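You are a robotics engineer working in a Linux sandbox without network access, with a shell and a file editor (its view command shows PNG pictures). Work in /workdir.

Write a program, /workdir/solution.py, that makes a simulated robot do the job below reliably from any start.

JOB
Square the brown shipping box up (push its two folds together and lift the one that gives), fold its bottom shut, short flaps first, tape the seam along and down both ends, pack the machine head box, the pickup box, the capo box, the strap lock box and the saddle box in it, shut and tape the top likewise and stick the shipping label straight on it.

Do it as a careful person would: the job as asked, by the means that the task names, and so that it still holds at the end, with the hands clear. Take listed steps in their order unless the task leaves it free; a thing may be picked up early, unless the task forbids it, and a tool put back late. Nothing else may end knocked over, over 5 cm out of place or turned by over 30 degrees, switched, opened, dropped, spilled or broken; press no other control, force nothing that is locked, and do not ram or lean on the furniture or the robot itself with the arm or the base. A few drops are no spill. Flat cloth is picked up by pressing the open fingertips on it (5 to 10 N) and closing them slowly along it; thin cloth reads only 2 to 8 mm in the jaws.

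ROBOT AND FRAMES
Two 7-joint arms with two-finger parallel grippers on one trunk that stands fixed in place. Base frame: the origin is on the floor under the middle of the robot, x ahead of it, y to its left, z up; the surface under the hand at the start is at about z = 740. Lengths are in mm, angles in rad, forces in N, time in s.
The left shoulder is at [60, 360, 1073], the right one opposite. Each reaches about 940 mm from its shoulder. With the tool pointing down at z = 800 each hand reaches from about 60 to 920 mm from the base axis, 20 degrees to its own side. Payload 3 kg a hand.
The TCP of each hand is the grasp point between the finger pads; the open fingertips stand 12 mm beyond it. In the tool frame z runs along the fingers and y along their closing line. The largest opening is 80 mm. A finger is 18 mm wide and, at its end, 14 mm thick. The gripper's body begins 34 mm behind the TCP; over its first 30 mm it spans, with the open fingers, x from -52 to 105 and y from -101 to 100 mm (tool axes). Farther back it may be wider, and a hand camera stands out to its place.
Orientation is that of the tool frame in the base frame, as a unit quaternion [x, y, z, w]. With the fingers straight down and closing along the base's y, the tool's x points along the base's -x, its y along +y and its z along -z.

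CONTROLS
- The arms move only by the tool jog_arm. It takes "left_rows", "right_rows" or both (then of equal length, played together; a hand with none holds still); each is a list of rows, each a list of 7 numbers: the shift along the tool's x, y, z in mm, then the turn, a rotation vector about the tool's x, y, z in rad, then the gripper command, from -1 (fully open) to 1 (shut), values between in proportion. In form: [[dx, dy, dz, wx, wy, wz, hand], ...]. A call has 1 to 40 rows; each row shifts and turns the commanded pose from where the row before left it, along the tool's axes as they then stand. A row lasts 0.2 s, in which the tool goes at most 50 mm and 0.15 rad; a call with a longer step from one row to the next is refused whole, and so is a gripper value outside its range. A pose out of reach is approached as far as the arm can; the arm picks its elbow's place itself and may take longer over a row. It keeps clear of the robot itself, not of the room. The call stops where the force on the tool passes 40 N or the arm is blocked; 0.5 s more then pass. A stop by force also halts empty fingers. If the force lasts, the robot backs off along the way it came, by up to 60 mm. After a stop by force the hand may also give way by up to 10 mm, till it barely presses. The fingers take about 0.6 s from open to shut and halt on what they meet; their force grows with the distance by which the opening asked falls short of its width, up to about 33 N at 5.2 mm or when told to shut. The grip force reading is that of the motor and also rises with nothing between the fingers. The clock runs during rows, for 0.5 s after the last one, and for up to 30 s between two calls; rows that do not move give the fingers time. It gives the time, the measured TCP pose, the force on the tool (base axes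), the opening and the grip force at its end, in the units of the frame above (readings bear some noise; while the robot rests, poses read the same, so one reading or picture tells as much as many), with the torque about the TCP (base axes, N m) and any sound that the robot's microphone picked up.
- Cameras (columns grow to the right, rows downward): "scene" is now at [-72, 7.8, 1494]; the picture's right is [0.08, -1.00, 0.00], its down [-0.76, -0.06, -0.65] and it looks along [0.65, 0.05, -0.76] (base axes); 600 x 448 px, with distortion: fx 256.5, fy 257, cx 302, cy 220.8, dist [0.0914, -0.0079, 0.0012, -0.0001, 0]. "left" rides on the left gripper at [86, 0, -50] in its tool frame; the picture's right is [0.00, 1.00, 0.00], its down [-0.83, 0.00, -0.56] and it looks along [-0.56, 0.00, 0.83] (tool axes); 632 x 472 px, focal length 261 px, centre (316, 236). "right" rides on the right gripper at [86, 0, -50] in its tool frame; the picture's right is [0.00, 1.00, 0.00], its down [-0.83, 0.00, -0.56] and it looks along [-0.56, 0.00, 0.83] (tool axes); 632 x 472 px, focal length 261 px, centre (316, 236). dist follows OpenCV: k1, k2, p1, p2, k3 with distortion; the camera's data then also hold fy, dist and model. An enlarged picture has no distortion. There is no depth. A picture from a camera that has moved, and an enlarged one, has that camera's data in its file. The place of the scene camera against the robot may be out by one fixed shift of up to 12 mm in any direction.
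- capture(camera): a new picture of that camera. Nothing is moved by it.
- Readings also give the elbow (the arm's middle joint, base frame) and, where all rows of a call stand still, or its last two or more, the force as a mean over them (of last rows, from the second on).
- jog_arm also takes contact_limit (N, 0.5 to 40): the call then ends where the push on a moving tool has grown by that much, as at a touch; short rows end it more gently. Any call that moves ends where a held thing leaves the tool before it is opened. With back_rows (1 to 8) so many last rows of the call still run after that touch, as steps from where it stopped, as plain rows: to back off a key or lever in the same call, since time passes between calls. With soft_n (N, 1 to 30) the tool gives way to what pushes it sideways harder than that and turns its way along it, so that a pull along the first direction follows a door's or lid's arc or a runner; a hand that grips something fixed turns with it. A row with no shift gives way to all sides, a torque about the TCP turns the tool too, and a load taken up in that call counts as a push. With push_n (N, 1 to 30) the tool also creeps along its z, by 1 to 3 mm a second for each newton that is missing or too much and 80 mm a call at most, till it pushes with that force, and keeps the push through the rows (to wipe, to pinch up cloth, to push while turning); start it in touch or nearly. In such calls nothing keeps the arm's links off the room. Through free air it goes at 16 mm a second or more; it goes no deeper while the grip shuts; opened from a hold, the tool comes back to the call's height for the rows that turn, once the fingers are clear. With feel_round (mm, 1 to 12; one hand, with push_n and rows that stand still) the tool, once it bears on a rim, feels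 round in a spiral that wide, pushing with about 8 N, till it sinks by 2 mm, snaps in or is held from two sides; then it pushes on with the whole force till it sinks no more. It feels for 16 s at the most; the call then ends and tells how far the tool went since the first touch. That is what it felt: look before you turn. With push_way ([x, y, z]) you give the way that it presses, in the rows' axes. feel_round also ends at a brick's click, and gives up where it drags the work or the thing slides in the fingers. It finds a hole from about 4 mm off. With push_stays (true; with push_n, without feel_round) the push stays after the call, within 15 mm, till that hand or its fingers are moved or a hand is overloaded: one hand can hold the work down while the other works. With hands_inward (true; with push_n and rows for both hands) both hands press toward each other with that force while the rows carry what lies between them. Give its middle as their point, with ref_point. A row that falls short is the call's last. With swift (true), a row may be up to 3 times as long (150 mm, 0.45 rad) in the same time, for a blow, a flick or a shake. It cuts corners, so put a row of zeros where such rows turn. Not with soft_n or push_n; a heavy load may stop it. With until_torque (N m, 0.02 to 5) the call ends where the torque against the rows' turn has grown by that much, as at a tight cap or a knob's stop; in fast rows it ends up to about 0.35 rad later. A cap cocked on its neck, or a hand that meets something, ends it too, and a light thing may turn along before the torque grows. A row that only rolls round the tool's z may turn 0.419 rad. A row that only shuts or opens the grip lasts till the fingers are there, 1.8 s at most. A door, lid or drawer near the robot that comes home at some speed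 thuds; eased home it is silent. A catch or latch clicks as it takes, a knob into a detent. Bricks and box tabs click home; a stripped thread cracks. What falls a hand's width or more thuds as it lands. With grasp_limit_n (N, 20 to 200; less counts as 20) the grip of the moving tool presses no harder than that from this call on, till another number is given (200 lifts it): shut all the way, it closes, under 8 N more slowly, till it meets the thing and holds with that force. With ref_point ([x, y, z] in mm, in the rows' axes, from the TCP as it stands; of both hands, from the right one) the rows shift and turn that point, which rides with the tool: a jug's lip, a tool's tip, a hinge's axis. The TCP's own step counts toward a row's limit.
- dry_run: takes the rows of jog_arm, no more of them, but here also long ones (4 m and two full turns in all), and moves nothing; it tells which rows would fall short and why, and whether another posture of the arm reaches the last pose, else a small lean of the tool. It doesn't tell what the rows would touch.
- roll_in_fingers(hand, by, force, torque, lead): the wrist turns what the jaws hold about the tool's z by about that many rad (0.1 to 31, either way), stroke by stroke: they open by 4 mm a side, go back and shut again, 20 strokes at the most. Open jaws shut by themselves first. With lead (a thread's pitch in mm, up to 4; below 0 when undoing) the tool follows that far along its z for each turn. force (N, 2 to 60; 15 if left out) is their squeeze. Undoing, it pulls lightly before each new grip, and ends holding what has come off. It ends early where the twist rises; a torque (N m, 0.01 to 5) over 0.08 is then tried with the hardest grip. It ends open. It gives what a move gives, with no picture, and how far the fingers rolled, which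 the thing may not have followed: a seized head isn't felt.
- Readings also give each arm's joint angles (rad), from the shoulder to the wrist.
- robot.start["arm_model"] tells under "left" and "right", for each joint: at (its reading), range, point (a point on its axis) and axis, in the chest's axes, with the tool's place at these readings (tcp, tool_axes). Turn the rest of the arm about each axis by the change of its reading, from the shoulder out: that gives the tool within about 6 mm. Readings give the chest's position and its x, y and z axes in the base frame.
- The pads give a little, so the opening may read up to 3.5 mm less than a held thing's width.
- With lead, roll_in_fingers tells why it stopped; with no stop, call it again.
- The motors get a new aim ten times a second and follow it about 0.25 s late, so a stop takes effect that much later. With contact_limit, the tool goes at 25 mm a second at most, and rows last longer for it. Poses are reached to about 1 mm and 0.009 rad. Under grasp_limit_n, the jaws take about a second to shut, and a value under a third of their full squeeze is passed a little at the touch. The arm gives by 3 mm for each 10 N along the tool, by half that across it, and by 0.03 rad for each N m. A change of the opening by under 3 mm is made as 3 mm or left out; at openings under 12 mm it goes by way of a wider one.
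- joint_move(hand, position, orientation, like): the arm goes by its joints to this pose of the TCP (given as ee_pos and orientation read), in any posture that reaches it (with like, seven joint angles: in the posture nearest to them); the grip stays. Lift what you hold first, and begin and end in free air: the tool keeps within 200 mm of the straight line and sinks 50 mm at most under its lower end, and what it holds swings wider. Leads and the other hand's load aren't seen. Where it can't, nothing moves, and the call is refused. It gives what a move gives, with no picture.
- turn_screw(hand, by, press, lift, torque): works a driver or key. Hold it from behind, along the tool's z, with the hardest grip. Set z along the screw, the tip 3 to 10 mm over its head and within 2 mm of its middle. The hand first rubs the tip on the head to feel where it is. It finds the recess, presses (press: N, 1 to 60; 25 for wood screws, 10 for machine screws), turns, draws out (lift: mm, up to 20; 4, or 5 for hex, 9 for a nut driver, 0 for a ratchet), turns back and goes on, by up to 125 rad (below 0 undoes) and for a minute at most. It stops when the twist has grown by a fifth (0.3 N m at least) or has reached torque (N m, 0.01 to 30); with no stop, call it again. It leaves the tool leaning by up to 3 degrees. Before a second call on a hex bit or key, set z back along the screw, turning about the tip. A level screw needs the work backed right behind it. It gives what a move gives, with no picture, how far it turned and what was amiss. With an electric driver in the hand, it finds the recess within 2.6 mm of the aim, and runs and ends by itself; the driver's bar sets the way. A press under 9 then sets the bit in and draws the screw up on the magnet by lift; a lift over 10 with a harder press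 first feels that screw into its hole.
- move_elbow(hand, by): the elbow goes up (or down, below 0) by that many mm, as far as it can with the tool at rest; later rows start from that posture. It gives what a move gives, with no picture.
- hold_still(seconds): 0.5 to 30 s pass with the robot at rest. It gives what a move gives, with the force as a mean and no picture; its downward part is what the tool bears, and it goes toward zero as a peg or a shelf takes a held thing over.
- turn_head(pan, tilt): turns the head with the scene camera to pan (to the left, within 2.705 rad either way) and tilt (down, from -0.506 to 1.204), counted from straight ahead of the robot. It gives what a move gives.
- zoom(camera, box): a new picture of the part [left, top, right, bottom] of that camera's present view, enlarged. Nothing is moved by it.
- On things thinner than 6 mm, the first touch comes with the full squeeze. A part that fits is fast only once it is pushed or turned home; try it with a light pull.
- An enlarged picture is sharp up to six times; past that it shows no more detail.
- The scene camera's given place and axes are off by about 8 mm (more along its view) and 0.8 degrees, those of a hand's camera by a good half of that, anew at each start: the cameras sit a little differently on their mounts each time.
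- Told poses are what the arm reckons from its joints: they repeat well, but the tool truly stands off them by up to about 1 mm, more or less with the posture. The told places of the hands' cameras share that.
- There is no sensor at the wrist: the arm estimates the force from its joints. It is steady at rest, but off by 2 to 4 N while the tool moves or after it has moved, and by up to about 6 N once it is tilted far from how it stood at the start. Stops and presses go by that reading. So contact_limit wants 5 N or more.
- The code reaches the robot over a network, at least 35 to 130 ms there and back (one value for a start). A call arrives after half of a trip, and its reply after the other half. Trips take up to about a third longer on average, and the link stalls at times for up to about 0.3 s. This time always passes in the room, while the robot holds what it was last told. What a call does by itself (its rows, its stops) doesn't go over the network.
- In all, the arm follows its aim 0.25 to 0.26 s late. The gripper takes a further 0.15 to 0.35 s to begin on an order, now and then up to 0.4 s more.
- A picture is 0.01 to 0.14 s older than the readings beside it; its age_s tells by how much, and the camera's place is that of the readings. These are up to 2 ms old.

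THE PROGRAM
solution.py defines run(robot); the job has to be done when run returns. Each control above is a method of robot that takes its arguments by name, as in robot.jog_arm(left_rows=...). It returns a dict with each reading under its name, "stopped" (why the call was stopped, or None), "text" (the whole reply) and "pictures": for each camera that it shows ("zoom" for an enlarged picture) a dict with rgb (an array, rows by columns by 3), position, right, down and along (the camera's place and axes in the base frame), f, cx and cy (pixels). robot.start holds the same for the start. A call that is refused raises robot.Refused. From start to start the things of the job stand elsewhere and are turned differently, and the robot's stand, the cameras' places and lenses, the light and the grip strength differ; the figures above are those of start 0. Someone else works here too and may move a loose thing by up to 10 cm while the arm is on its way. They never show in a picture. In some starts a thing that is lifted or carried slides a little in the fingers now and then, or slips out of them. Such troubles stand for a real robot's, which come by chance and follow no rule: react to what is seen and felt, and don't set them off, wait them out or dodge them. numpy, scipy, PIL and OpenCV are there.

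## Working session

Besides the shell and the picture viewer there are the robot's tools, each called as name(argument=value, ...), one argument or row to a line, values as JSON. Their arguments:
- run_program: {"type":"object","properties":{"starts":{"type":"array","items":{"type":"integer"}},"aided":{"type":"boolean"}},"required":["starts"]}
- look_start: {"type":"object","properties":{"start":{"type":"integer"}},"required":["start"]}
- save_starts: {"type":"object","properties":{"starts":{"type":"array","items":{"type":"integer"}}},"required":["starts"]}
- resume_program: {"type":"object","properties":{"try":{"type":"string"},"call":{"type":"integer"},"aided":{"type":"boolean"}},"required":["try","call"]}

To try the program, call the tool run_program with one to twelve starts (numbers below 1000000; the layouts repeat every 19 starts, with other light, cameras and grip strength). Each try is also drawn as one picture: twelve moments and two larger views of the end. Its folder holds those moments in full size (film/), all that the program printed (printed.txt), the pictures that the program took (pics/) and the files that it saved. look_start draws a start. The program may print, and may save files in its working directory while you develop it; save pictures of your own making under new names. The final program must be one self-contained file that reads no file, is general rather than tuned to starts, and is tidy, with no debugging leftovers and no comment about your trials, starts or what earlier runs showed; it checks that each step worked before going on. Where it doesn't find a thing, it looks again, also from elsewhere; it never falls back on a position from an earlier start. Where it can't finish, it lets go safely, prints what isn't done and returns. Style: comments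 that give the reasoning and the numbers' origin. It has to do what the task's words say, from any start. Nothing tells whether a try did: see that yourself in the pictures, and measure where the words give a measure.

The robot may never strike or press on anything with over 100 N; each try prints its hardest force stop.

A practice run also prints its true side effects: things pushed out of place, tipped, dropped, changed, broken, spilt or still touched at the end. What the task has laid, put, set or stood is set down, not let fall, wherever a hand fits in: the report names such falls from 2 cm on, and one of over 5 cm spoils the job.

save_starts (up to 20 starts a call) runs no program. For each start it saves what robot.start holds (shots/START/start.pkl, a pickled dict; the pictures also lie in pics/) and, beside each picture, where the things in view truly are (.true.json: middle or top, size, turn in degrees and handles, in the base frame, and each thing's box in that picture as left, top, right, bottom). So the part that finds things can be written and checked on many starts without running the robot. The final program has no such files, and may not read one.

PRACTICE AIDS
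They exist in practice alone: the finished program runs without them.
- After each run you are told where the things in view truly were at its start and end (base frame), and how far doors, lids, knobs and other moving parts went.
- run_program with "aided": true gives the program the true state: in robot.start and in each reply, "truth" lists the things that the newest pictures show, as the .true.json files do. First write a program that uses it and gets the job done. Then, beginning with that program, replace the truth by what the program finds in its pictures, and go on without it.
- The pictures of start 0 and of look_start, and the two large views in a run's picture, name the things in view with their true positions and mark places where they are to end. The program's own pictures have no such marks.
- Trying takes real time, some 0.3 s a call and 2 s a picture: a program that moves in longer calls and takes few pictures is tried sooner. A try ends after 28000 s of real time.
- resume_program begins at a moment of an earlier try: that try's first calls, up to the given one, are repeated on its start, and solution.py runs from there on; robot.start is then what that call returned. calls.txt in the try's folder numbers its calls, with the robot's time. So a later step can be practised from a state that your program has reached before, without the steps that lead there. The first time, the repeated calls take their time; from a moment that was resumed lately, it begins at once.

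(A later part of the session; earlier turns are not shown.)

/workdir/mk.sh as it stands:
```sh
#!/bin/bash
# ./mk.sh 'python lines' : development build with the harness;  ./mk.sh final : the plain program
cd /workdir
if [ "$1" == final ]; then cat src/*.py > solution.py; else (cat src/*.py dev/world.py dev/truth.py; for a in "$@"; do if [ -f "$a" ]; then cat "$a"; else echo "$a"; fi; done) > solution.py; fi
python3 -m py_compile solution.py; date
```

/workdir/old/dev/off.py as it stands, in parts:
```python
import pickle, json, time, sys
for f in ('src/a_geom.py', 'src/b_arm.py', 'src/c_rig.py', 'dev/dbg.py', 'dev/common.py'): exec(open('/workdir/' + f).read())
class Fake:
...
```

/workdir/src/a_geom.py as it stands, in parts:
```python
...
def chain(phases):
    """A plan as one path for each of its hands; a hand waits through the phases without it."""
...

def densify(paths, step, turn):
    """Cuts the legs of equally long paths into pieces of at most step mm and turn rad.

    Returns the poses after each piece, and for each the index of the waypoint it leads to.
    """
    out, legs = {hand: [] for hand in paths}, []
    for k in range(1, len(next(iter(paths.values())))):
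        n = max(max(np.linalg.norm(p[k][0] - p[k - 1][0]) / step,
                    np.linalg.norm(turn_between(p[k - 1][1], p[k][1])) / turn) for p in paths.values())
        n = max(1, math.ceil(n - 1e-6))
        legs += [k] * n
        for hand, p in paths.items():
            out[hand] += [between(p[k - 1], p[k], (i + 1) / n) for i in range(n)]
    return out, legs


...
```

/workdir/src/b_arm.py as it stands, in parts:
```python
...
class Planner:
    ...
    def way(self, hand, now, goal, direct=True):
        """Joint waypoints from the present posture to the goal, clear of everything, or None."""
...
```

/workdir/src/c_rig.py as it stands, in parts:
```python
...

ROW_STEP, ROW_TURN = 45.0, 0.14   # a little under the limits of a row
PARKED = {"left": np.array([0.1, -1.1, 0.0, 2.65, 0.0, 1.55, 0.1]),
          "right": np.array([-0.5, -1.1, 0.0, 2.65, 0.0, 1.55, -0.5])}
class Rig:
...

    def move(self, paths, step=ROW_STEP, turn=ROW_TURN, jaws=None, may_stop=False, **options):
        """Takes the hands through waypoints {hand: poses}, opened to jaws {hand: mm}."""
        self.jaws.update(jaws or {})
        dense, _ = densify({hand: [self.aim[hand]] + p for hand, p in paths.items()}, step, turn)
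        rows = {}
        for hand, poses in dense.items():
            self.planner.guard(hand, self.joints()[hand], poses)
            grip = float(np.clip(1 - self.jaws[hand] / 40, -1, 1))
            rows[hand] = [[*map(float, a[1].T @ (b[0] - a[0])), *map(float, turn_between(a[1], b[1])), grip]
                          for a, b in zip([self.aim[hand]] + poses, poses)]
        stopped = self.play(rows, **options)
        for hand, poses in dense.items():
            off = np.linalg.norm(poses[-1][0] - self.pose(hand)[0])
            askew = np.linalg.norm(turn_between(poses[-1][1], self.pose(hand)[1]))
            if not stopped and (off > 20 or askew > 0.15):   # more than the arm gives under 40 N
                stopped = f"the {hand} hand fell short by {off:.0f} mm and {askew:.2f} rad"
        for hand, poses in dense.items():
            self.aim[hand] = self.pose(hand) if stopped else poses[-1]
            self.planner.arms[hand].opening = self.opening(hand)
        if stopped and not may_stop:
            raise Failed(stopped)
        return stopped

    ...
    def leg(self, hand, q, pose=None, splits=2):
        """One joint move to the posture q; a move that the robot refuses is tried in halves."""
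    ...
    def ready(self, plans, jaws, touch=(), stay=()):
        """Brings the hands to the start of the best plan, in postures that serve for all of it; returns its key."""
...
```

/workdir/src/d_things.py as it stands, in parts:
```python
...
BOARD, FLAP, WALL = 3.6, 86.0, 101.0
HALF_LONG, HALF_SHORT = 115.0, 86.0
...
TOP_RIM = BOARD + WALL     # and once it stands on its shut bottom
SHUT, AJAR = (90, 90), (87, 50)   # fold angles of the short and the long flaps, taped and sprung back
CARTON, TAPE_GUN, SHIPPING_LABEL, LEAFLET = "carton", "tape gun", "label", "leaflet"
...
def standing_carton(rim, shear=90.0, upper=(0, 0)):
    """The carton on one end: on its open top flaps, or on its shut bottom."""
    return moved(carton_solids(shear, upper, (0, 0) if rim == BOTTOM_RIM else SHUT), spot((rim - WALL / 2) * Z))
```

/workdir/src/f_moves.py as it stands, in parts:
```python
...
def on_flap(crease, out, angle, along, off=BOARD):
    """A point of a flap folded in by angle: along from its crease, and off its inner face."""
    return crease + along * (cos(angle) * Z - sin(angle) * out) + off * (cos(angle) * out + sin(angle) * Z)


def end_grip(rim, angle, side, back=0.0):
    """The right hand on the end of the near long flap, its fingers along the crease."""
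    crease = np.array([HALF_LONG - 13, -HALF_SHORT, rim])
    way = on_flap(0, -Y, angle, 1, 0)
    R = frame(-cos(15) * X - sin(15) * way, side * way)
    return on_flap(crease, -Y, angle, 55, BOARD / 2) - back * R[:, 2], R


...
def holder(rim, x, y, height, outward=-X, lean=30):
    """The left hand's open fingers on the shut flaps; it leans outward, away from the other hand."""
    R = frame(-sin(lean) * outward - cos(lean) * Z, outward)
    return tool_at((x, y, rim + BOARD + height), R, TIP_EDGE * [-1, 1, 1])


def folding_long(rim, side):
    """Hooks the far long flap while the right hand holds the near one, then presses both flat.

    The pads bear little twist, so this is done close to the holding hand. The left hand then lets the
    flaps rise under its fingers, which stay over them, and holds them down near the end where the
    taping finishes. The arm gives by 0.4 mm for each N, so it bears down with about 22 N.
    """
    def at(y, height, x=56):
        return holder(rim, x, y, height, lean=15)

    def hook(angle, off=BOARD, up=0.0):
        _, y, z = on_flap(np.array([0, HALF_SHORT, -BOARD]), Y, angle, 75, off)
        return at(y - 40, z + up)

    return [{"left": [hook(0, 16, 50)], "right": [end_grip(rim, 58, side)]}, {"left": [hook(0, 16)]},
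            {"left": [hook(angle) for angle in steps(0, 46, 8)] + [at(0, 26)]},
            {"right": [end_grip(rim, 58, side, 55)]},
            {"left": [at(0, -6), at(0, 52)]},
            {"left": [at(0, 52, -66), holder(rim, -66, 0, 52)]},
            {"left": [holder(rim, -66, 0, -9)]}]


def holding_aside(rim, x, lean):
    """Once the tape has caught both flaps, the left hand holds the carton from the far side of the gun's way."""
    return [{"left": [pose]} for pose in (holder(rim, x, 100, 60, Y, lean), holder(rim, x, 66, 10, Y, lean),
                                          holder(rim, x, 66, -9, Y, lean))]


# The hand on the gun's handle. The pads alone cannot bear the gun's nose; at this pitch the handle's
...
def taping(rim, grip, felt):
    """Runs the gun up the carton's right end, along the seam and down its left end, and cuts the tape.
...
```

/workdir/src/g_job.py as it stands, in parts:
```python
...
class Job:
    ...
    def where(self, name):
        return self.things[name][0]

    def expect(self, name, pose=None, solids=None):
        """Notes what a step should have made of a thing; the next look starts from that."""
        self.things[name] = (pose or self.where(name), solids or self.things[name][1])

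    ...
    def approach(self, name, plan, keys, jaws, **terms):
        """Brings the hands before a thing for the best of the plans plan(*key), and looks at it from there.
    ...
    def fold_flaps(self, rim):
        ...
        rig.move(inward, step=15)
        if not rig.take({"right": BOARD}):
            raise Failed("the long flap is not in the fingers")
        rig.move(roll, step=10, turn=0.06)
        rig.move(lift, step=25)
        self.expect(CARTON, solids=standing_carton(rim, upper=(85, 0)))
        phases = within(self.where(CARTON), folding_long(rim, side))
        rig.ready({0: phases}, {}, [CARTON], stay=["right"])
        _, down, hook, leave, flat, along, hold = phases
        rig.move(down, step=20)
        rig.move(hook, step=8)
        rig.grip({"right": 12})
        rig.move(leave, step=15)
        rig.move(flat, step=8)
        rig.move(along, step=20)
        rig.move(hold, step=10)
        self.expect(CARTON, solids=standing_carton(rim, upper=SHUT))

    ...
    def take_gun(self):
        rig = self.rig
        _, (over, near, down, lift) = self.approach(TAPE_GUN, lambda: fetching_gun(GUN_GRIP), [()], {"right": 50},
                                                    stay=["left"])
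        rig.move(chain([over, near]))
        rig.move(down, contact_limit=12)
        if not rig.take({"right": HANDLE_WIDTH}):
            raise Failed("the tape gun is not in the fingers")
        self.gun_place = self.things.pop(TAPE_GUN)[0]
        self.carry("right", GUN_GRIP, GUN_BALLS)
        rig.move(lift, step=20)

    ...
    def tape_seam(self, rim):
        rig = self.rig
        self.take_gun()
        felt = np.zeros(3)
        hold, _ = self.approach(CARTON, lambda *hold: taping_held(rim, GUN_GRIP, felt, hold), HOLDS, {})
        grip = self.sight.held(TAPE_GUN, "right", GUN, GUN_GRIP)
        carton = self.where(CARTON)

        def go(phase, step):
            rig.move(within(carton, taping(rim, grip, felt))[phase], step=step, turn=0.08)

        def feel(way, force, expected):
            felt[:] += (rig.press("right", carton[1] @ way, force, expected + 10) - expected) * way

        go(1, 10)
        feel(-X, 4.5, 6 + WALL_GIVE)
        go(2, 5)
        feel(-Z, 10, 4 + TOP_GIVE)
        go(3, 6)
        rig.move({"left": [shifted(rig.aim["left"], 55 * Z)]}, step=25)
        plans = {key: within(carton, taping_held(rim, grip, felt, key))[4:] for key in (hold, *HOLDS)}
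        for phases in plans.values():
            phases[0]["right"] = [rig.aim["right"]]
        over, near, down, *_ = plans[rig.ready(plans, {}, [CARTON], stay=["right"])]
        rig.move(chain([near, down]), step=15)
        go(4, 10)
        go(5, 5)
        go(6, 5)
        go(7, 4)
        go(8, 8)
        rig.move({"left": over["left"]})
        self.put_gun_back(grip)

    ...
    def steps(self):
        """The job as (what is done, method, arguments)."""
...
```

View /tmp/m.png

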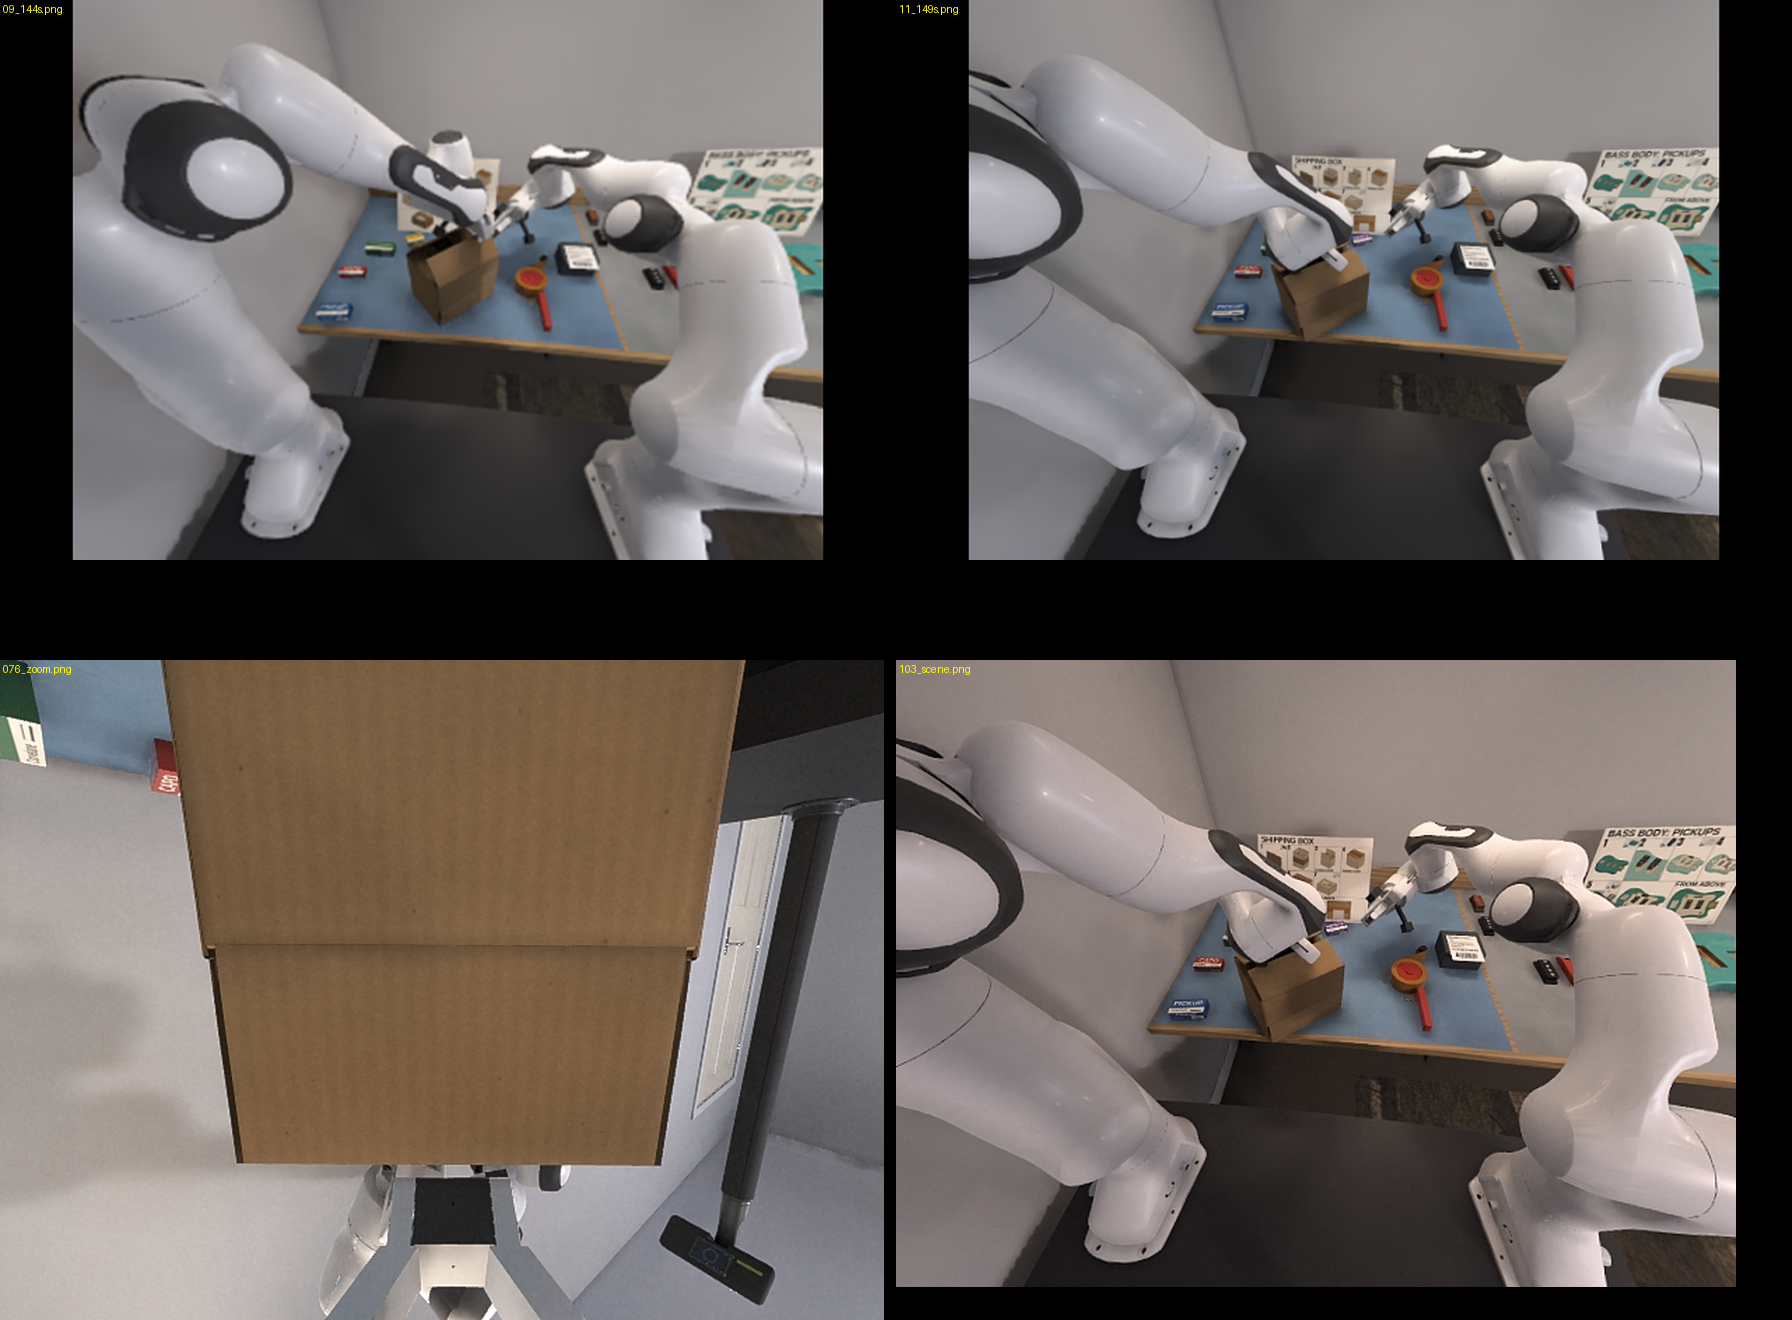

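```bash
cd /workdir; python3 - <<'EOF'
s = open('src/f_moves.py').read()
a = s.index("def folding_long"); b = s.index("def holding_aside")
s = s[:a] + '''def folding_long(rim, side):
    """Hooks the far long flap while the right hand holds the near one, then presses both flat.

    The pads bear little twist, so this is done close to the holding hand. Left alone, the flaps
    spring back about half way.
    """
    def at(y, height):
        return holder(rim, 56, y, height, lean=15)

    def hook(angle, off=BOARD, up=0.0):
        _, y, z = on_flap(np.array([0, HALF_SHORT, -BOARD]), Y, angle, 75, off)
        return at(y - 40, z + up)

    return [{"left": [hook(0, 16, 50)], "right": [end_grip(rim, 58, side)]}, {"left": [hook(0, 16)]},
            {"left": [hook(angle) for angle in steps(0, 46, 8)] + [at(0, 26)]},
            {"right": [end_grip(rim, 58, side, 55)]},
            {"left": [at(0, -6)]}, {"left": [at(0, 90)]}]


def holding(rim):
    """Holds both long flaps down near the end where the taping finishes; the camera hangs beyond them.

    The arm gives by 0.4 mm for each N, so the hand bears down with about 22 N.
    """
    return [{"left": [holder(rim, -66, 0, height)]} for height in (90, -9)]


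''' + s[b:]
open('src/f_moves.py', 'w').write(s)
s = open('src/g_job.py').read()
s = s.replace('''        _, down, hook, leave, flat, along, hold = phases''', '''        _, down, hook, leave, flat, away = phases''')
s = s.replace('''        rig.move(along, step=20)
        rig.move(hold, step=10)
        self.expect(CARTON, solids=standing_carton(rim, upper=SHUT))''', '''        rig.move(away, step=20)
        self.expect(CARTON, solids=standing_carton(rim, upper=AJAR))''')
s = s.replace('''[()], {"right": 50},
                                                    stay=["left"])''', '''[()], {"right": 50})''')
s = s.replace('''        carton = self.where(CARTON)

        def go''', '''        before, *start = taping(rim, grip, felt)[:4]
        over, down = holding(rim)
        _, (over, down, *_) = self.approach(CARTON, lambda: [{**over, **before}, down, *start], [()], {"left": 80},
                                            stay=["right"])
        carton = self.where(CARTON)

        def go''')
s = s.replace('''        go(1, 10)''', '''        rig.move(chain([over, down]), step=12)
        self.expect(CARTON, solids=standing_carton(rim, upper=SHUT))
        go(1, 10)''')
open('src/g_job.py', 'w').write(s)
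s = open('src/d_things.py').read().replace("(87, 50)", "(87, 42)"); open('src/d_things.py', 'w').write(s)
EOF
./mk.sh 'aid()' 'FROM=(57,5)' 'UNTIL=8' 'def before(job,i): PEEK[0]=i in (6,8)'
```

```text
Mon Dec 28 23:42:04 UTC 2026
```

resume_program(
  try="runs/057_start6",
  call=79,
  aided=true,
)

```text
start 6: the program ran to its end; ended at 179 s after 26 calls; force stops 1, the hardest at 40 N; side effects: post carton back bottom is still touched; post carton front bottom is still touched; post gun is still touched; picture: runs/066_start6/film.png
truly, at the start (base frame, mm): brown shipping box middle [535.0, 171.0, 742.0], turned -90.0 degrees; machine head box middle [726.0, 376.0, 759.0], turned -90.0 degrees; brown shipping box inside top [490.0, 171.0, 829.0], turned -90.0 degrees; pickup box middle [411.0, 440.0, 758.0], turned -83.0 degrees; capo box middle [594.0, 447.0, 754.0], turned -87.0 degrees; strap lock box middle [798.0, 248.0, 755.0], turned -62.0 degrees; saddle box middle [821.0, 36.0, 752.0], turned -68.0 degrees; shipping label middle [680.0, -380.0, 815.0], turned -90.0 degrees; brown shipping box back wall middle [535.0, -1.0, 752.0], turned to 178.0 degrees (shut 90.0, open 0.0); red tape gun middle [548.0, -216.0, 769.0], turned 2.0 degrees; brown shipping box back bottom flap middle [441.0, -1.0, 752.0], turned to 0.0 degrees (shut 90.0, open 0.0); brown shipping box back top flap middle [629.0, -1.0, 752.0], turned to 0.0 degrees (shut 90.0, open 0.0); brown shipping box left bottom flap middle [445.0, 200.0, 749.0], turned to 0.0 degrees (shut 90.0, open 0.0); brown shipping box front bottom flap middle [441.0, 171.0, 742.0], turned to 0.0 degrees (shut 90.0, open 0.0); brown shipping box left wall middle [535.0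, 200.0, 749.0], turned to 2.0 degrees (shut 90.0, open 0.0); brown shipping box front top flap middle [629.0, 171.0, 742.0], turned to 0.0 degrees (shut 90.0, open 0.0)
truly, at the end (base frame, mm): brown shipping box middle [471.0, 4.0, 877.0], turned -48.0 degrees; machine head box middle [726.0, 376.0, 759.0], turned -90.0 degrees; brown shipping box inside top [537.0, 62.0, 922.0], turned -48.0 degrees; pickup box middle [411.0, 440.0, 758.0], turned -83.0 degrees; capo box middle [594.0, 447.0, 754.0], turned -87.0 degrees; strap lock box middle [798.0, 248.0, 755.0], turned -62.0 degrees; shipping label middle [680.0, -380.0, 815.0], turned -90.0 degrees; brown shipping box left bottom flap middle [488.0, 116.0, 925.0], turned to 89.5 degrees (shut 90.0, open 0.0); red tape gun middle [725.0, -147.0, 969.0], turned 135.0 degrees; brown shipping box front bottom flap middle [504.0, 33.0, 931.0], turned to 85.9 degrees (shut 90.0, open 0.0); brown shipping box back bottom flap middle [570.0, 91.0, 931.0], turned to 85.6 degrees (shut 90.0, open 0.0); brown shipping box left wall middle [459.0, 149.0, 877.0], turned to 89.7 degrees (shut 90.0, open 0.0); brown shipping box back wall middle [603.0, 120.0, 877.0], turned to 90.3 degrees (shut 90.0, open 0.0); brown shipping box right bottom flap middle [586.0, 7.0, 925.0], turned to 89.5 degrees (shut 90.0, open 0.0); brown shipping box left top flap middle [459.0, 150.0, 787.0], turned to -1.1 degrees (shut 90.0, open 0.0); brown shipping box right wall middle [615.0, -25.0, 877.0], turned to 89.7 degrees (shut 90.0, open 0.0)
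truly, parts that move: brown shipping box back wall turns from 90 (shut) to 0 (open) degrees: 178 at the start, 89.8 to 178 on the way, 90.3 at the end; brown shipping box back bottom flap turns from 90 (shut) to 0 (open) degrees: 0 at the start, 0 to 87.1 on the way, 85.6 at the end; brown shipping box back top flap turns from 90 (shut) to 0 (open) degrees: 0 at the start, -0.2 to 1.7 on the way, 1.3 at the end; brown shipping box left bottom flap turns from 90 (shut) to 0 (open) degrees: 0 at the start, -0.1 to 90.5 on the way, 89.5 at the end; brown shipping box front bottom flap turns from 90 (shut) to 0 (open) degrees: 0 at the start, -0.3 to 87 on the way, 85.9 at the end; brown shipping box left wall turns from 90 (shut) to 0 (open) degrees: 2 at the start, 2 to 90.2 on the way, 89.7 at the end; brown shipping box front top flap turns from 90 (shut) to 0 (open) degrees: 0 at the start, 0 to 1.1 on the way, 0.8 at the end; brown shipping box right bottom flap turns from 90 (shut) to 0 (open) degrees: 0.3 at the start, 0.3 to 90.7 on the way, 89.5 at the end
resumed at clock 144.9 saved 144.9
== step 5 at call 79, clock 145, real 0: tape its bottom
   plan () 1.5
   157 #86 key = self.ready({key: within(befo r F[ 0.8  0.6 -0.9] d[-0.5 -0.2  0.3] w50.5
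   look #89 tape gun moved [0. 0.] 0.0 
   159 #90 move(chain([over, near]))          r F[ 0.7  0.  -0.2] d[-0.8 -0.4  0.2] w50.5
   161 #91 move(down, contact_limit=12)       r F[ 0.  -1.9  4.5] d[-0.7  0.7  1.2] w50.5
   163 #92 if not take({"right": HANDLE_WIDTH r F[ 1.  -0.6  3.2] d[-0.4  0.2  1.1] w22.1
   165 #93 move(lift, step=20)                r F[ 0.  -0.7 -4.3] d[ 0.1 -0.6  0.4] w22.1
   plan (-40, 40) -0.5
   look #96 carton moved [4.2 0.1] 0.0 BOX [471.0, 4.0, 877.0] y-48.0 t90 bbf:41.3 fbf:41.2 lbf:87.3 rbf:87.3 rw:89.3
   held tape gun centre off [ 0.9  0.1 -0.3] [array([-233. ,   32.9,   -2.8])]
   plan () 0.5
   look #103 carton moved [-0.  0.] 0.0 BOX [471.0, 4.0, 877.0] y-48.0 t90 bbf:41.3 fbf:41.2 lbf:87.3 lw:89.3 rbf:87.3 rw:89.3
   NOTE #104 jog_arm ['stopped in row 10 (left hand): the force on the tool passed its limit at 40 N (the readings are from after the stop); the commanded pose is now the measured one']
   179 #104 move(chain([over, down]), step=12) l F[-0.3  0.6 10.4] d[0. 0. 0.] w79.5 | r F[ 1.1  0.5 -5.2] d[0. 0. 0.] w22.1
FAILED stopped in row 10 (left hand): the force on the tool passed its limit at 40 N (the readings are from after the stop); the commanded pose is now the measured one
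      peek #105 end BOX [471.0, 4.0, 877.0] y-48.0 t90 bbf:85.6 fbf:85.9 lbf:89.5 lw:89.7 rbf:89.5 rw:89.7
```

```bash
cd /workdir; sed -n 22,75p runs/057_start6/printed.txt | cut -c1-200
```

```text
   143 #78 move(flat, step=8)                 l F[ 0.8  1.  13.9] d[ 1.  -1.5  7.7] w78.9
   145 #79 move(away, step=20)                l F[-0.5  0.8 -1.3] d[-0.2 -0.4 -0.6] w79.9
== step 5 at call 79, clock 145, real 121: tape its bottom
   plan () 1.5
   161 #86 key = self.ready({key: within(befo r F[ 0.9 -0.7 -0.8] d[-0.5  0.2 -0.2] w50.5
   look #89 tape gun moved [0. 0.] 0.0 
   162 #90 move(chain([over, near]))          r F[ 0.2 -0.5 -0.7] d[-0.1  0.7 -0.3] w50.5
   165 #91 move(down, contact_limit=12)       r F[-0.7 -1.4  3.5] d[-0.8  0.1  1.7] w50.5
   166 #92 if not take({"right": HANDLE_WIDTH r F[-0.7  1.1  3.6] d[-0.7  0.3  1.3] w22.1
   168 #93 move(lift, step=20)                r F[ 0.5  0.3 -5.3] d[-0.2 -0.4  0.7] w22.1
   plan (0, 40) 0.5
   look #97 carton moved [4.2 0.1] 0.0 BOX [471.0, 4.0, 877.0] y-48.0 t90 bbf:41.3 fbf:41.2 lbf:87.3 rbf:87.3 rw:89.3
   held tape gun centre off [ 1.1 -0.1  0.4] [array([-234.2,   33.9,   -3.4])]
   plan () 1.5
   look #104 carton moved [-0.  0.] 0.0 BOX [471.0, 4.0, 877.0] y-48.0 t90 bbf:41.3 fbf:41.2 lbf:87.3 lw:89.3 rbf:87.3 rw:89.3
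   181 #105 move(chain([over, down]), step=12) l F[ 1.  -0.4 20. ] d[0.9 0.6 8. ] w78.5 | r F[ 0.9 -0.4 -4.7] d[-0.6 -0.  -0.4] w22.1
   182 #106 go(1, 10)                          l F[ 1.  -0.7 20.5] d[1.  0.7 7.9] w78.5 | r F[ 0.6 -0.8 -4.7] d[-0.7  0.   0.3] w22.1
   183 #107 feel(-X, 4.5, 6 + WALL_GIVE)       l F[ 1.5 -0.6 19.6] d[1.  0.7 7.9] w78.5 | r F[ 0.6 -0.6 -4.7] d[-0.2 -0.1  0.4] w22.1
   184 #108 feel(-X, 4.5, 6 + WALL_GIVE)       l F[ 1.3 -0.6 19.7] d[1.  0.7 7.9] w78.5 | r F[ 0.9 -1.4 -4.7] d[-0.4 -0.2  0.1] w22.1
   185 #109 feel(-X, 4.5, 6 + WALL_GIVE)       l F[ 1.  -0.7 20. ] d[1.  0.7 7.9] w78.5 | r F[ 1.9 -1.5 -4.1] d[-0.3  0.1 -0.2] w22.1
   186 #110 feel(-X, 4.5, 6 + WALL_GIVE)       l F[ 1.2 -0.5 19.9] d[1.  0.7 7.9] w78.5 | r F[ 1.4 -2.1 -4.6] d[-0.   0.   0.3] w22.1
   187 #111 feel(-X, 4.5, 6 + WALL_GIVE)       l F[ 1.  -0.3 20. ] d[1.  0.7 7.9] w78.5 | r F[ 1.9 -3.1 -4.8] d[ 0.4 -0.6  0.3] w22.1
   188 #112 feel(-X, 4.5, 6 + WALL_GIVE)       l F[ 0.8 -0.1 20.3] d[1.  0.7 7.9] w78.5 | r F[ 2.8 -3.4 -4.1] d[ 0.6 -1.4 -0.1] w22.1
   189 #113 feel(-X, 4.5, 6 + WALL_GIVE)       l F[ 1.1 -0.4 20. ] d[1.  0.7 7.9] w78.9 | r F[ 2.8 -3.8 -4.2] d[ 1.  -1.3 -0.1] w22.1
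   190 #114 feel(-X, 4.5, 6 + WALL_GIVE)       l F[ 1.  -0.3 20.1] d[1.  0.7 7.9] w78.9 | r F[ 4.4 -4.4 -4.1] d[ 1.2 -2.1  0.4] w22.1
   NOTE #115 jog_arm ['heard: rip']
   198 #115 go(2, 5)                           l F[ 1.  -0.4 20.1] d[0.9 0.7 7.9] w78.9 | r F[ 0.5 -1.1 -5.5] d[-0.7 -0.6 -0. ] w22.1
   199 #116 feel(-Z, 10, 4 + TOP_GIVE)         l F[ 1.1 -0.3 19.9] d[0.9 0.7 7.9] w78.9 | r F[ 0.4 -1.1 -4.8] d[-0.5 -0.5 -0.1] w22.1
   NOTE #117 jog_arm ['heard: rip']
   200 #117 feel(-Z, 10, 4 + TOP_GIVE)         l F[ 1.4 -0.6 20. ] d[0.9 0.7 7.9] w78.9 | r F[ 0.4 -1.6 -0.6] d[-0.9 -0.7  1.2] w22.1
   201 #118 feel(-Z, 10, 4 + TOP_GIVE)         l F[ 1.7 -0.5 19.8] d[0.9 0.7 7.9] w78.9 | r F[ 0.3 -1.6  6.3] d[-0.9 -1.1  3.1] w22.1
   NOTE #119 jog_arm ['heard: rip']
   203 #119 go(3, 6)                           l F[ 1.5 -0.6 19.9] d[0.9 0.7 7.9] w78.9 | r F[ 1.  -2.7  3.9] d[-0.6 -0.9  3.4] w22.1
   204 #120 move({"left": [shifted(aim["left"] l F[ 0.3 -0.3 -0.9] d[-0.3 -0.1 -0.1] w79.9
   plan (0, 40) 0.6
   213 #124 move(chain([near, down]), step=15) l F[-4.   4.1 14.9] d[0.4 0.2 6.2] w79.9
   NOTE #125 jog_arm ['heard: rip, rip, rip, rip, rip']
   219 #125 go(4, 10)                          l F[-3.2  4.6 14.7] d[0.7 0.5 6.2] w79.9 | r F[ 1.  -0.6  0.7] d[-1.  -1.2  1.5] w22.1
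   NOTE #126 jog_arm ['heard: rip']
   228 #127 go(5, 4)                           l F[-1.4  2.6 14.9] d[ 1.3 -0.2  6.2] w79.9 | r F[-2.3  2.1 -5.6] d[-2.3 -0.1 -0.5] w22.4
   231 #128 go(6, 4)                           l F[ 0.1  1.3 13.7] d[ 1.5 -0.5  6.2] w79.9 | r F[-4.8  5.5 -0.3] d[-4.3  1.8  2. ] w22.4
   233 #129 go(7, 8)                           l F[-0.5  1.3 14.5] d[ 1.5 -0.5  6.2] w79.9 | r F[ 1.5 -1.  -6.2] d[-0.1 -0.6 -0.4] w22.1
   234 #130 move({"left": over["left"]})       l F[-0.4  1.6 -0.7] d[ 0.4 -0.   0.8] w79.9 | r F[ 1.2 -0.8 -6.3] d[-0.1 -0.6 -0.4] w22.1
   plan 0 1.5
   NOTE #133 joint_move ['heard: snap']
   254 #138 move(near, step=25)                r F[ 1.2  0.4 -5. ] d[-0.2 -0.3  0.5] w22.1
   256 #139 move(down, step=8)                 r F[1.6 1.1 2.2] d[ 0.2 -0.2  1.4] w22.1
   258 #140 grip({"right": 50})                r F[ 0.3 -0.1  3.1] d[-0.2  0.   1.5] w50.2
   259 #141 move(lift)                         r F[ 0.6 -0.9 -1.8] d[-0.8 -0.8  0.7] w50.2
== step 6 at call 141, clock 259, real 377: turn it over
   plan (18.000000000000007,) 0.2
   279 #150 key = self.ready({key: within(befo r F[-0.2 -0.7  0. ] d[-0.1 -0.1 -0.1] w79.9
   look #153 carton moved [0.7 1.5] 0.0 BOX [473.0, 4.0, 877.0] y-48.0 t90 bbf:90.2 btf:2.1 fbf:90.2 lbf:90 lw:89.7 rbf:90 rw:89.7
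   280 #154 move(chain([over, near]), step=20) l F[-0.2  3.4  1.1] d[-0.6 -0.6  0. ] w79.9 | r F[ 0.3 -1.8 -1.1] d[-0.5  0.6  0.2] w79.9
```

```bash
cd /workdir; python3 - <<'EOF'
s = open('src/a_geom.py').read()
s = s.replace('''def densify(paths, step, turn):
    """Cuts the legs of equally long paths into pieces of at most step mm and turn rad.

    Returns the poses after each piece, and for each the index of the waypoint it leads to.
    """
    out, legs = {hand: [] for hand in paths}, []
    for k in range(1, len(next(iter(paths.values())))):
        n = max(max(np.linalg.norm(p[k][0] - p[k - 1][0]) / step,''', '''def densify(paths, step, turn, last=None):
    """Cuts the legs of equally long paths into pieces of at most step mm (last, on the last leg) and turn rad.

    Returns the poses after each piece, and for each the index of the waypoint it leads to.
    """
    out, legs = {hand: [] for hand in paths}, []
    count = len(next(iter(paths.values())))
    for k in range(1, count):
        n = max(max(np.linalg.norm(p[k][0] - p[k - 1][0]) / (last if last and k == count - 1 else step),''')
open('src/a_geom.py', 'w').write(s)
s = open('src/c_rig.py').read()
s = s.replace('''jaws=None, may_stop=False, **options):
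        """Takes the hands through waypoints {hand: poses}, opened to jaws {hand: mm}."""''', '''last=None, jaws=None, may_stop=False, **options):
        """Takes the hands through waypoints {hand: poses}, opened to jaws {hand: mm}.

        step and turn are the most for one row, which lasts 0.2 s; last is the step on the last leg.
        """''')
s = s.replace("for hand, p in paths.items()}, step, turn)", "for hand, p in paths.items()}, step, turn, last)")
s = s.replace("ROW_STEP, ROW_TURN = 45.0, 0.14   # a little under the limits of a row", "ROW_STEP, ROW_TURN = 45.0, 0.14   # a little under the limits of a row\nGENTLY = 3.5                      # the step at which a hand lands; at 12 the arm's swing alone strikes with 40 N")
open('src/c_rig.py', 'w').write(s)
s = open('src/f_moves.py').read()
s = s.replace('''{"left": [at(0, -6)]}, {"left": [at(0, 90)]}]''', '''{"left": [at(0, 8), at(0, -6)]}, {"left": [at(0, 90)]}]''')
s = s.replace('''    return [{"left": [holder(rim, -66, 0, height)]} for height in (90, -9)]''', '''    return [{"left": [holder(rim, -66, 0, height) for height in heights]} for heights in ([90], [10, -9])]''')
s = s.replace('''    return [{"left": [pose]} for pose in (holder(rim, x, 100, 60, Y, lean), holder(rim, x, 66, 10, Y, lean),
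                                          holder(rim, x, 66, -9, Y, lean))]''', '''    return [{"left": [holder(rim, x, 100, 60, Y, lean)]}, {"left": [holder(rim, x, 66, h, Y, lean) for h in (10, -9)]}]''')
open('src/f_moves.py', 'w').write(s)
s = open('src/g_job.py').read()
s = s.replace("rig.move(flat, step=8)", "rig.move(flat, step=10, last=GENTLY)")
s = s.replace('''        rig.move(chain([over, down]), step=12)
        self.expect(CARTON, solids=standing_carton(rim, upper=SHUT))''', '''        rig.move(chain([over, down]), step=12, last=GENTLY)
        self.expect(CARTON, solids=standing_carton(rim, upper=SHUT))''')
s = s.replace('''        over, near, down, *_ = plans[rig.ready(plans, {}, [CARTON], stay=["right"])]
        rig.move(chain([near, down]), step=15)''', '''        over, down, *_ = plans[rig.ready(plans, {}, [CARTON], stay=["right"])]
        rig.move(down, step=15, last=GENTLY)''')
open('src/g_job.py', 'w').write(s)
EOF
./mk.sh 'aid()' 'FROM=(53,3)' 'UNTIL=9' 'def before(job,i): PEEK[0]=i in (6,8,9)'
```

```text
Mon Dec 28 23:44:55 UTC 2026
```

resume_program(
  try="runs/053_start6",
  call=38,
  aided=true,
)

```text
start 6: the program ran to its end; ended at 193 s after 62 calls; force stops 0; side effects: post gun is still touched; picture: runs/067_start6/film.png
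truly, at the start (base frame, mm): brown shipping box middle [535.0, 171.0, 742.0], turned -90.0 degrees; machine head box middle [726.0, 376.0, 759.0], turned -90.0 degrees; brown shipping box inside top [490.0, 171.0, 829.0], turned -90.0 degrees; pickup box middle [411.0, 440.0, 758.0], turned -83.0 degrees; capo box middle [594.0, 447.0, 754.0], turned -87.0 degrees; strap lock box middle [798.0, 248.0, 755.0], turned -62.0 degrees; saddle box middle [821.0, 36.0, 752.0], turned -68.0 degrees; shipping label middle [680.0, -380.0, 815.0], turned -90.0 degrees; brown shipping box back wall middle [535.0, -1.0, 752.0], turned to 178.0 degrees (shut 90.0, open 0.0); red tape gun middle [548.0, -216.0, 769.0], turned 2.0 degrees; brown shipping box back bottom flap middle [441.0, -1.0, 752.0], turned to 0.0 degrees (shut 90.0, open 0.0); brown shipping box back top flap middle [629.0, -1.0, 752.0], turned to 0.0 degrees (shut 90.0, open 0.0); brown shipping box left bottom flap middle [445.0, 200.0, 749.0], turned to 0.0 degrees (shut 90.0, open 0.0); brown shipping box front bottom flap middle [441.0, 171.0, 742.0], turned to 0.0 degrees (shut 90.0, open 0.0); brown shipping box left wall middle [535.0, 200.0, 749.0], turned to 2.0 degrees (shut 90.0, open 0.0); brown shipping box front top flap middle [629.0, 171.0, 742.0], turned to 0.0 degrees (shut 90.0, open 0.0)
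truly, at the end (base frame, mm): brown shipping box middle [475.0, 0.0, 877.0], turned -42.0 degrees; machine head box middle [726.0, 376.0, 759.0], turned -90.0 degrees; pickup box middle [411.0, 440.0, 758.0], turned -83.0 degrees; capo box middle [594.0, 447.0, 754.0], turned -87.0 degrees; strap lock box middle [798.0, 248.0, 755.0], turned -62.0 degrees; shipping label middle [680.0, -380.0, 815.0], turned -90.0 degrees; red tape gun middle [741.0, -127.0, 969.0], turned 141.0 degrees; brown shipping box right wall middle [621.0, -14.0, 877.0], turned to 89.9 degrees (shut 90.0, open 0.0); brown shipping box right bottom flap middle [589.0, 16.0, 927.0], turned to 86.6 degrees (shut 90.0, open 0.0); brown shipping box right top flap middle [620.0, -14.0, 787.0], turned to 0.7 degrees (shut 90.0, open 0.0); brown shipping box back bottom flap middle [574.0, 109.0, 961.0], turned to 41.2 degrees (shut 90.0, open 0.0); brown shipping box front bottom flap middle [495.0, 21.0, 961.0], turned to 41.3 degrees (shut 90.0, open 0.0); brown shipping box back wall middle [594.0, 130.0, 877.0], turned to 90.1 degrees (shut 90.0, open 0.0); label feeder middle [706.0, -380.0, 777.0], turned -90.0 degrees; brown shipping box left bottom flap middle [480.0, 114.0, 927.0], turned to 86.6 degrees (shut 90.0, open 0.0); brown shipping box front top flap middle [476.0, 1.0, 783.0], turned to 1.3 degrees (shut 90.0, open 0.0)
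truly, parts that move: brown shipping box back wall turns from 90 (shut) to 0 (open) degrees: 178 at the start, 89.6 to 178 on the way, 90.1 at the end; brown shipping box back bottom flap turns from 90 (shut) to 0 (open) degrees: 0 at the start, -3 to 87.3 on the way, 41.2 at the end; brown shipping box back top flap turns from 90 (shut) to 0 (open) degrees: 0 at the start, -0.2 to 1.3 on the way, 1.3 at the end; brown shipping box left bottom flap turns from 90 (shut) to 0 (open) degrees: 0 at the start, 0 to 90.4 on the way, 86.6 at the end; brown shipping box front bottom flap turns from 90 (shut) to 0 (open) degrees: 0 at the start, 0 to 87.7 on the way, 41.3 at the end; brown shipping box left wall turns from 90 (shut) to 0 (open) degrees: 2 at the start, 2 to 90.4 on the way, 89.9 at the end; brown shipping box front top flap turns from 90 (shut) to 0 (open) degrees: 0 at the start, 0 to 1.7 on the way, 1.3 at the end; brown shipping box right bottom flap turns from 90 (shut) to 0 (open) degrees: -0 at the start, -0 to 90.2 on the way, 86.6 at the end
   126 #63 move(bend, step=8, turn=0.06)      l F[-1.2  2.2  1.1] d[-0.4 -0.  -0. ] w3.3
   132 #64 move(push, step=8)                 r F[ 2.6 -2.3 15.1] d[1.3 0.2 6.3] w0.0
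   133 #65 grip({"left": 80})                 l F[ 0.4  1.4 -0.1] d[-0.   0.2 -0.7] w79.9 | r F[ 2.3 -1.8 13.6] d[1.4 0.  4.9] w0.0
   138 #66 move(hook, step=10)                l F[-0.2  2.3  6.3] d[1.  0.  2.1] w79.9
   141 #67 move(across, step=25, jaws={"right l F[-0.3  2.3  5.8] d[ 0.8 -0.3  1.9] w79.9 | r F[ 0.3 -0.7  3. ] d[-0.4  0.  -0.2] w39.9
   142 #68 move(inward, step=15)              l F[0.3 1.3 5.1] d[ 0.8 -0.4  1.9] w79.9 | r F[ 0.  -0.8  1.7] d[ 0.  -0.1  0.3] w39.9
   144 #69 if not take({"right": BOARD}):     r F[0.7 0.3 2.5] d[-0.2  0.3  0.4] w3.3
   149 #70 move(roll, step=10, turn=0.06)     r F[ 0.6 -1.4  5.6] d[-0.5 -0.4 -0.5] w3.3
   151 #71 move(lift, step=25)                l F[-1.   1.3 -0.5] d[ 0.1 -0.1  0.4] w79.9
   plan 0 0.4
   156 #74 move(down, step=20)                l F[0.  0.2 0.1] d[-0.2 -0.1 -0. ] w79.9
   160 #75 move(hook, step=8)                 l F[ 0.3 -0.1  8.7] d[ 0.6 -1.2  5. ] w79.9
   162 #76 grip({"right": 12})                l F[ 0.1 -0.3  8.7] d[ 0.5 -1.2  4.9] w79.9 | r F[0.1 0.2 0.7] d[-0.9 -0.7 -0.5] w12.5
   164 #77 move(leave, step=15)               l F[ 0.  -0.3  8.8] d[ 0.5 -1.3  4.9] w79.9 | r F[ 0.7 -0.9  2.6] d[-0.  -0.5 -0.2] w12.5
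   165 #78 move(flat, step=10, last=GENTLY)   l F[ 0.5  0.1 12.9] d[ 0.8 -1.5  7.5] w78.9
   167 #79 move(away, step=20)                l F[ 0.8  0.8 -0.5] d[ 0.2  0.  -1.1] w79.9
== step 5 at call 79, clock 167, real 160: tape its bottom
   plan () 1.5
   180 #86 key = self.ready({key: within(befo r F[ 0.8  0.7 -0.9] d[-0.2  0.  -0.2] w50.5
   look #89 tape gun moved [0. 0.] 0.0 
   181 #90 move(chain([over, near]))          r F[ 0.3 -0.6 -0.4] d[-0.3  0.2  0.3] w50.5
   183 #91 move(down, contact_limit=12)       r F[-0.5 -0.1  4.4] d[-0.9  0.8  1.3] w50.5
   185 #92 if not take({"right": HANDLE_WIDTH r F[-0.9 -1.4  3.2] d[-0.7  0.5  0.8] w21.8
   187 #93 move(lift, step=20)                r F[ 0.7  0.2 -5.9] d[-0.1 -0.7  0.3] w22.1
   plan (0, 40) 0.3
   look #96 carton moved [-1.6 -0.7] 1.0 BOX [475.0, 0.0, 877.0] y-42.0 t90 bbf:41.2 fbf:41.3 rbf:86.6 rw:89.9
   held tape gun centre off [ 0.9 -0.3  0.1] [array([-234.3,   32.6,   -3.5])]
   plan None -9.0
FAILED no posture of the arms serves for the move
      peek #100 end BOX [475.0, 0.0, 877.0] y-42.0 t90 bbf:41.2 fbf:41.3 rbf:86.6 rw:89.9
```

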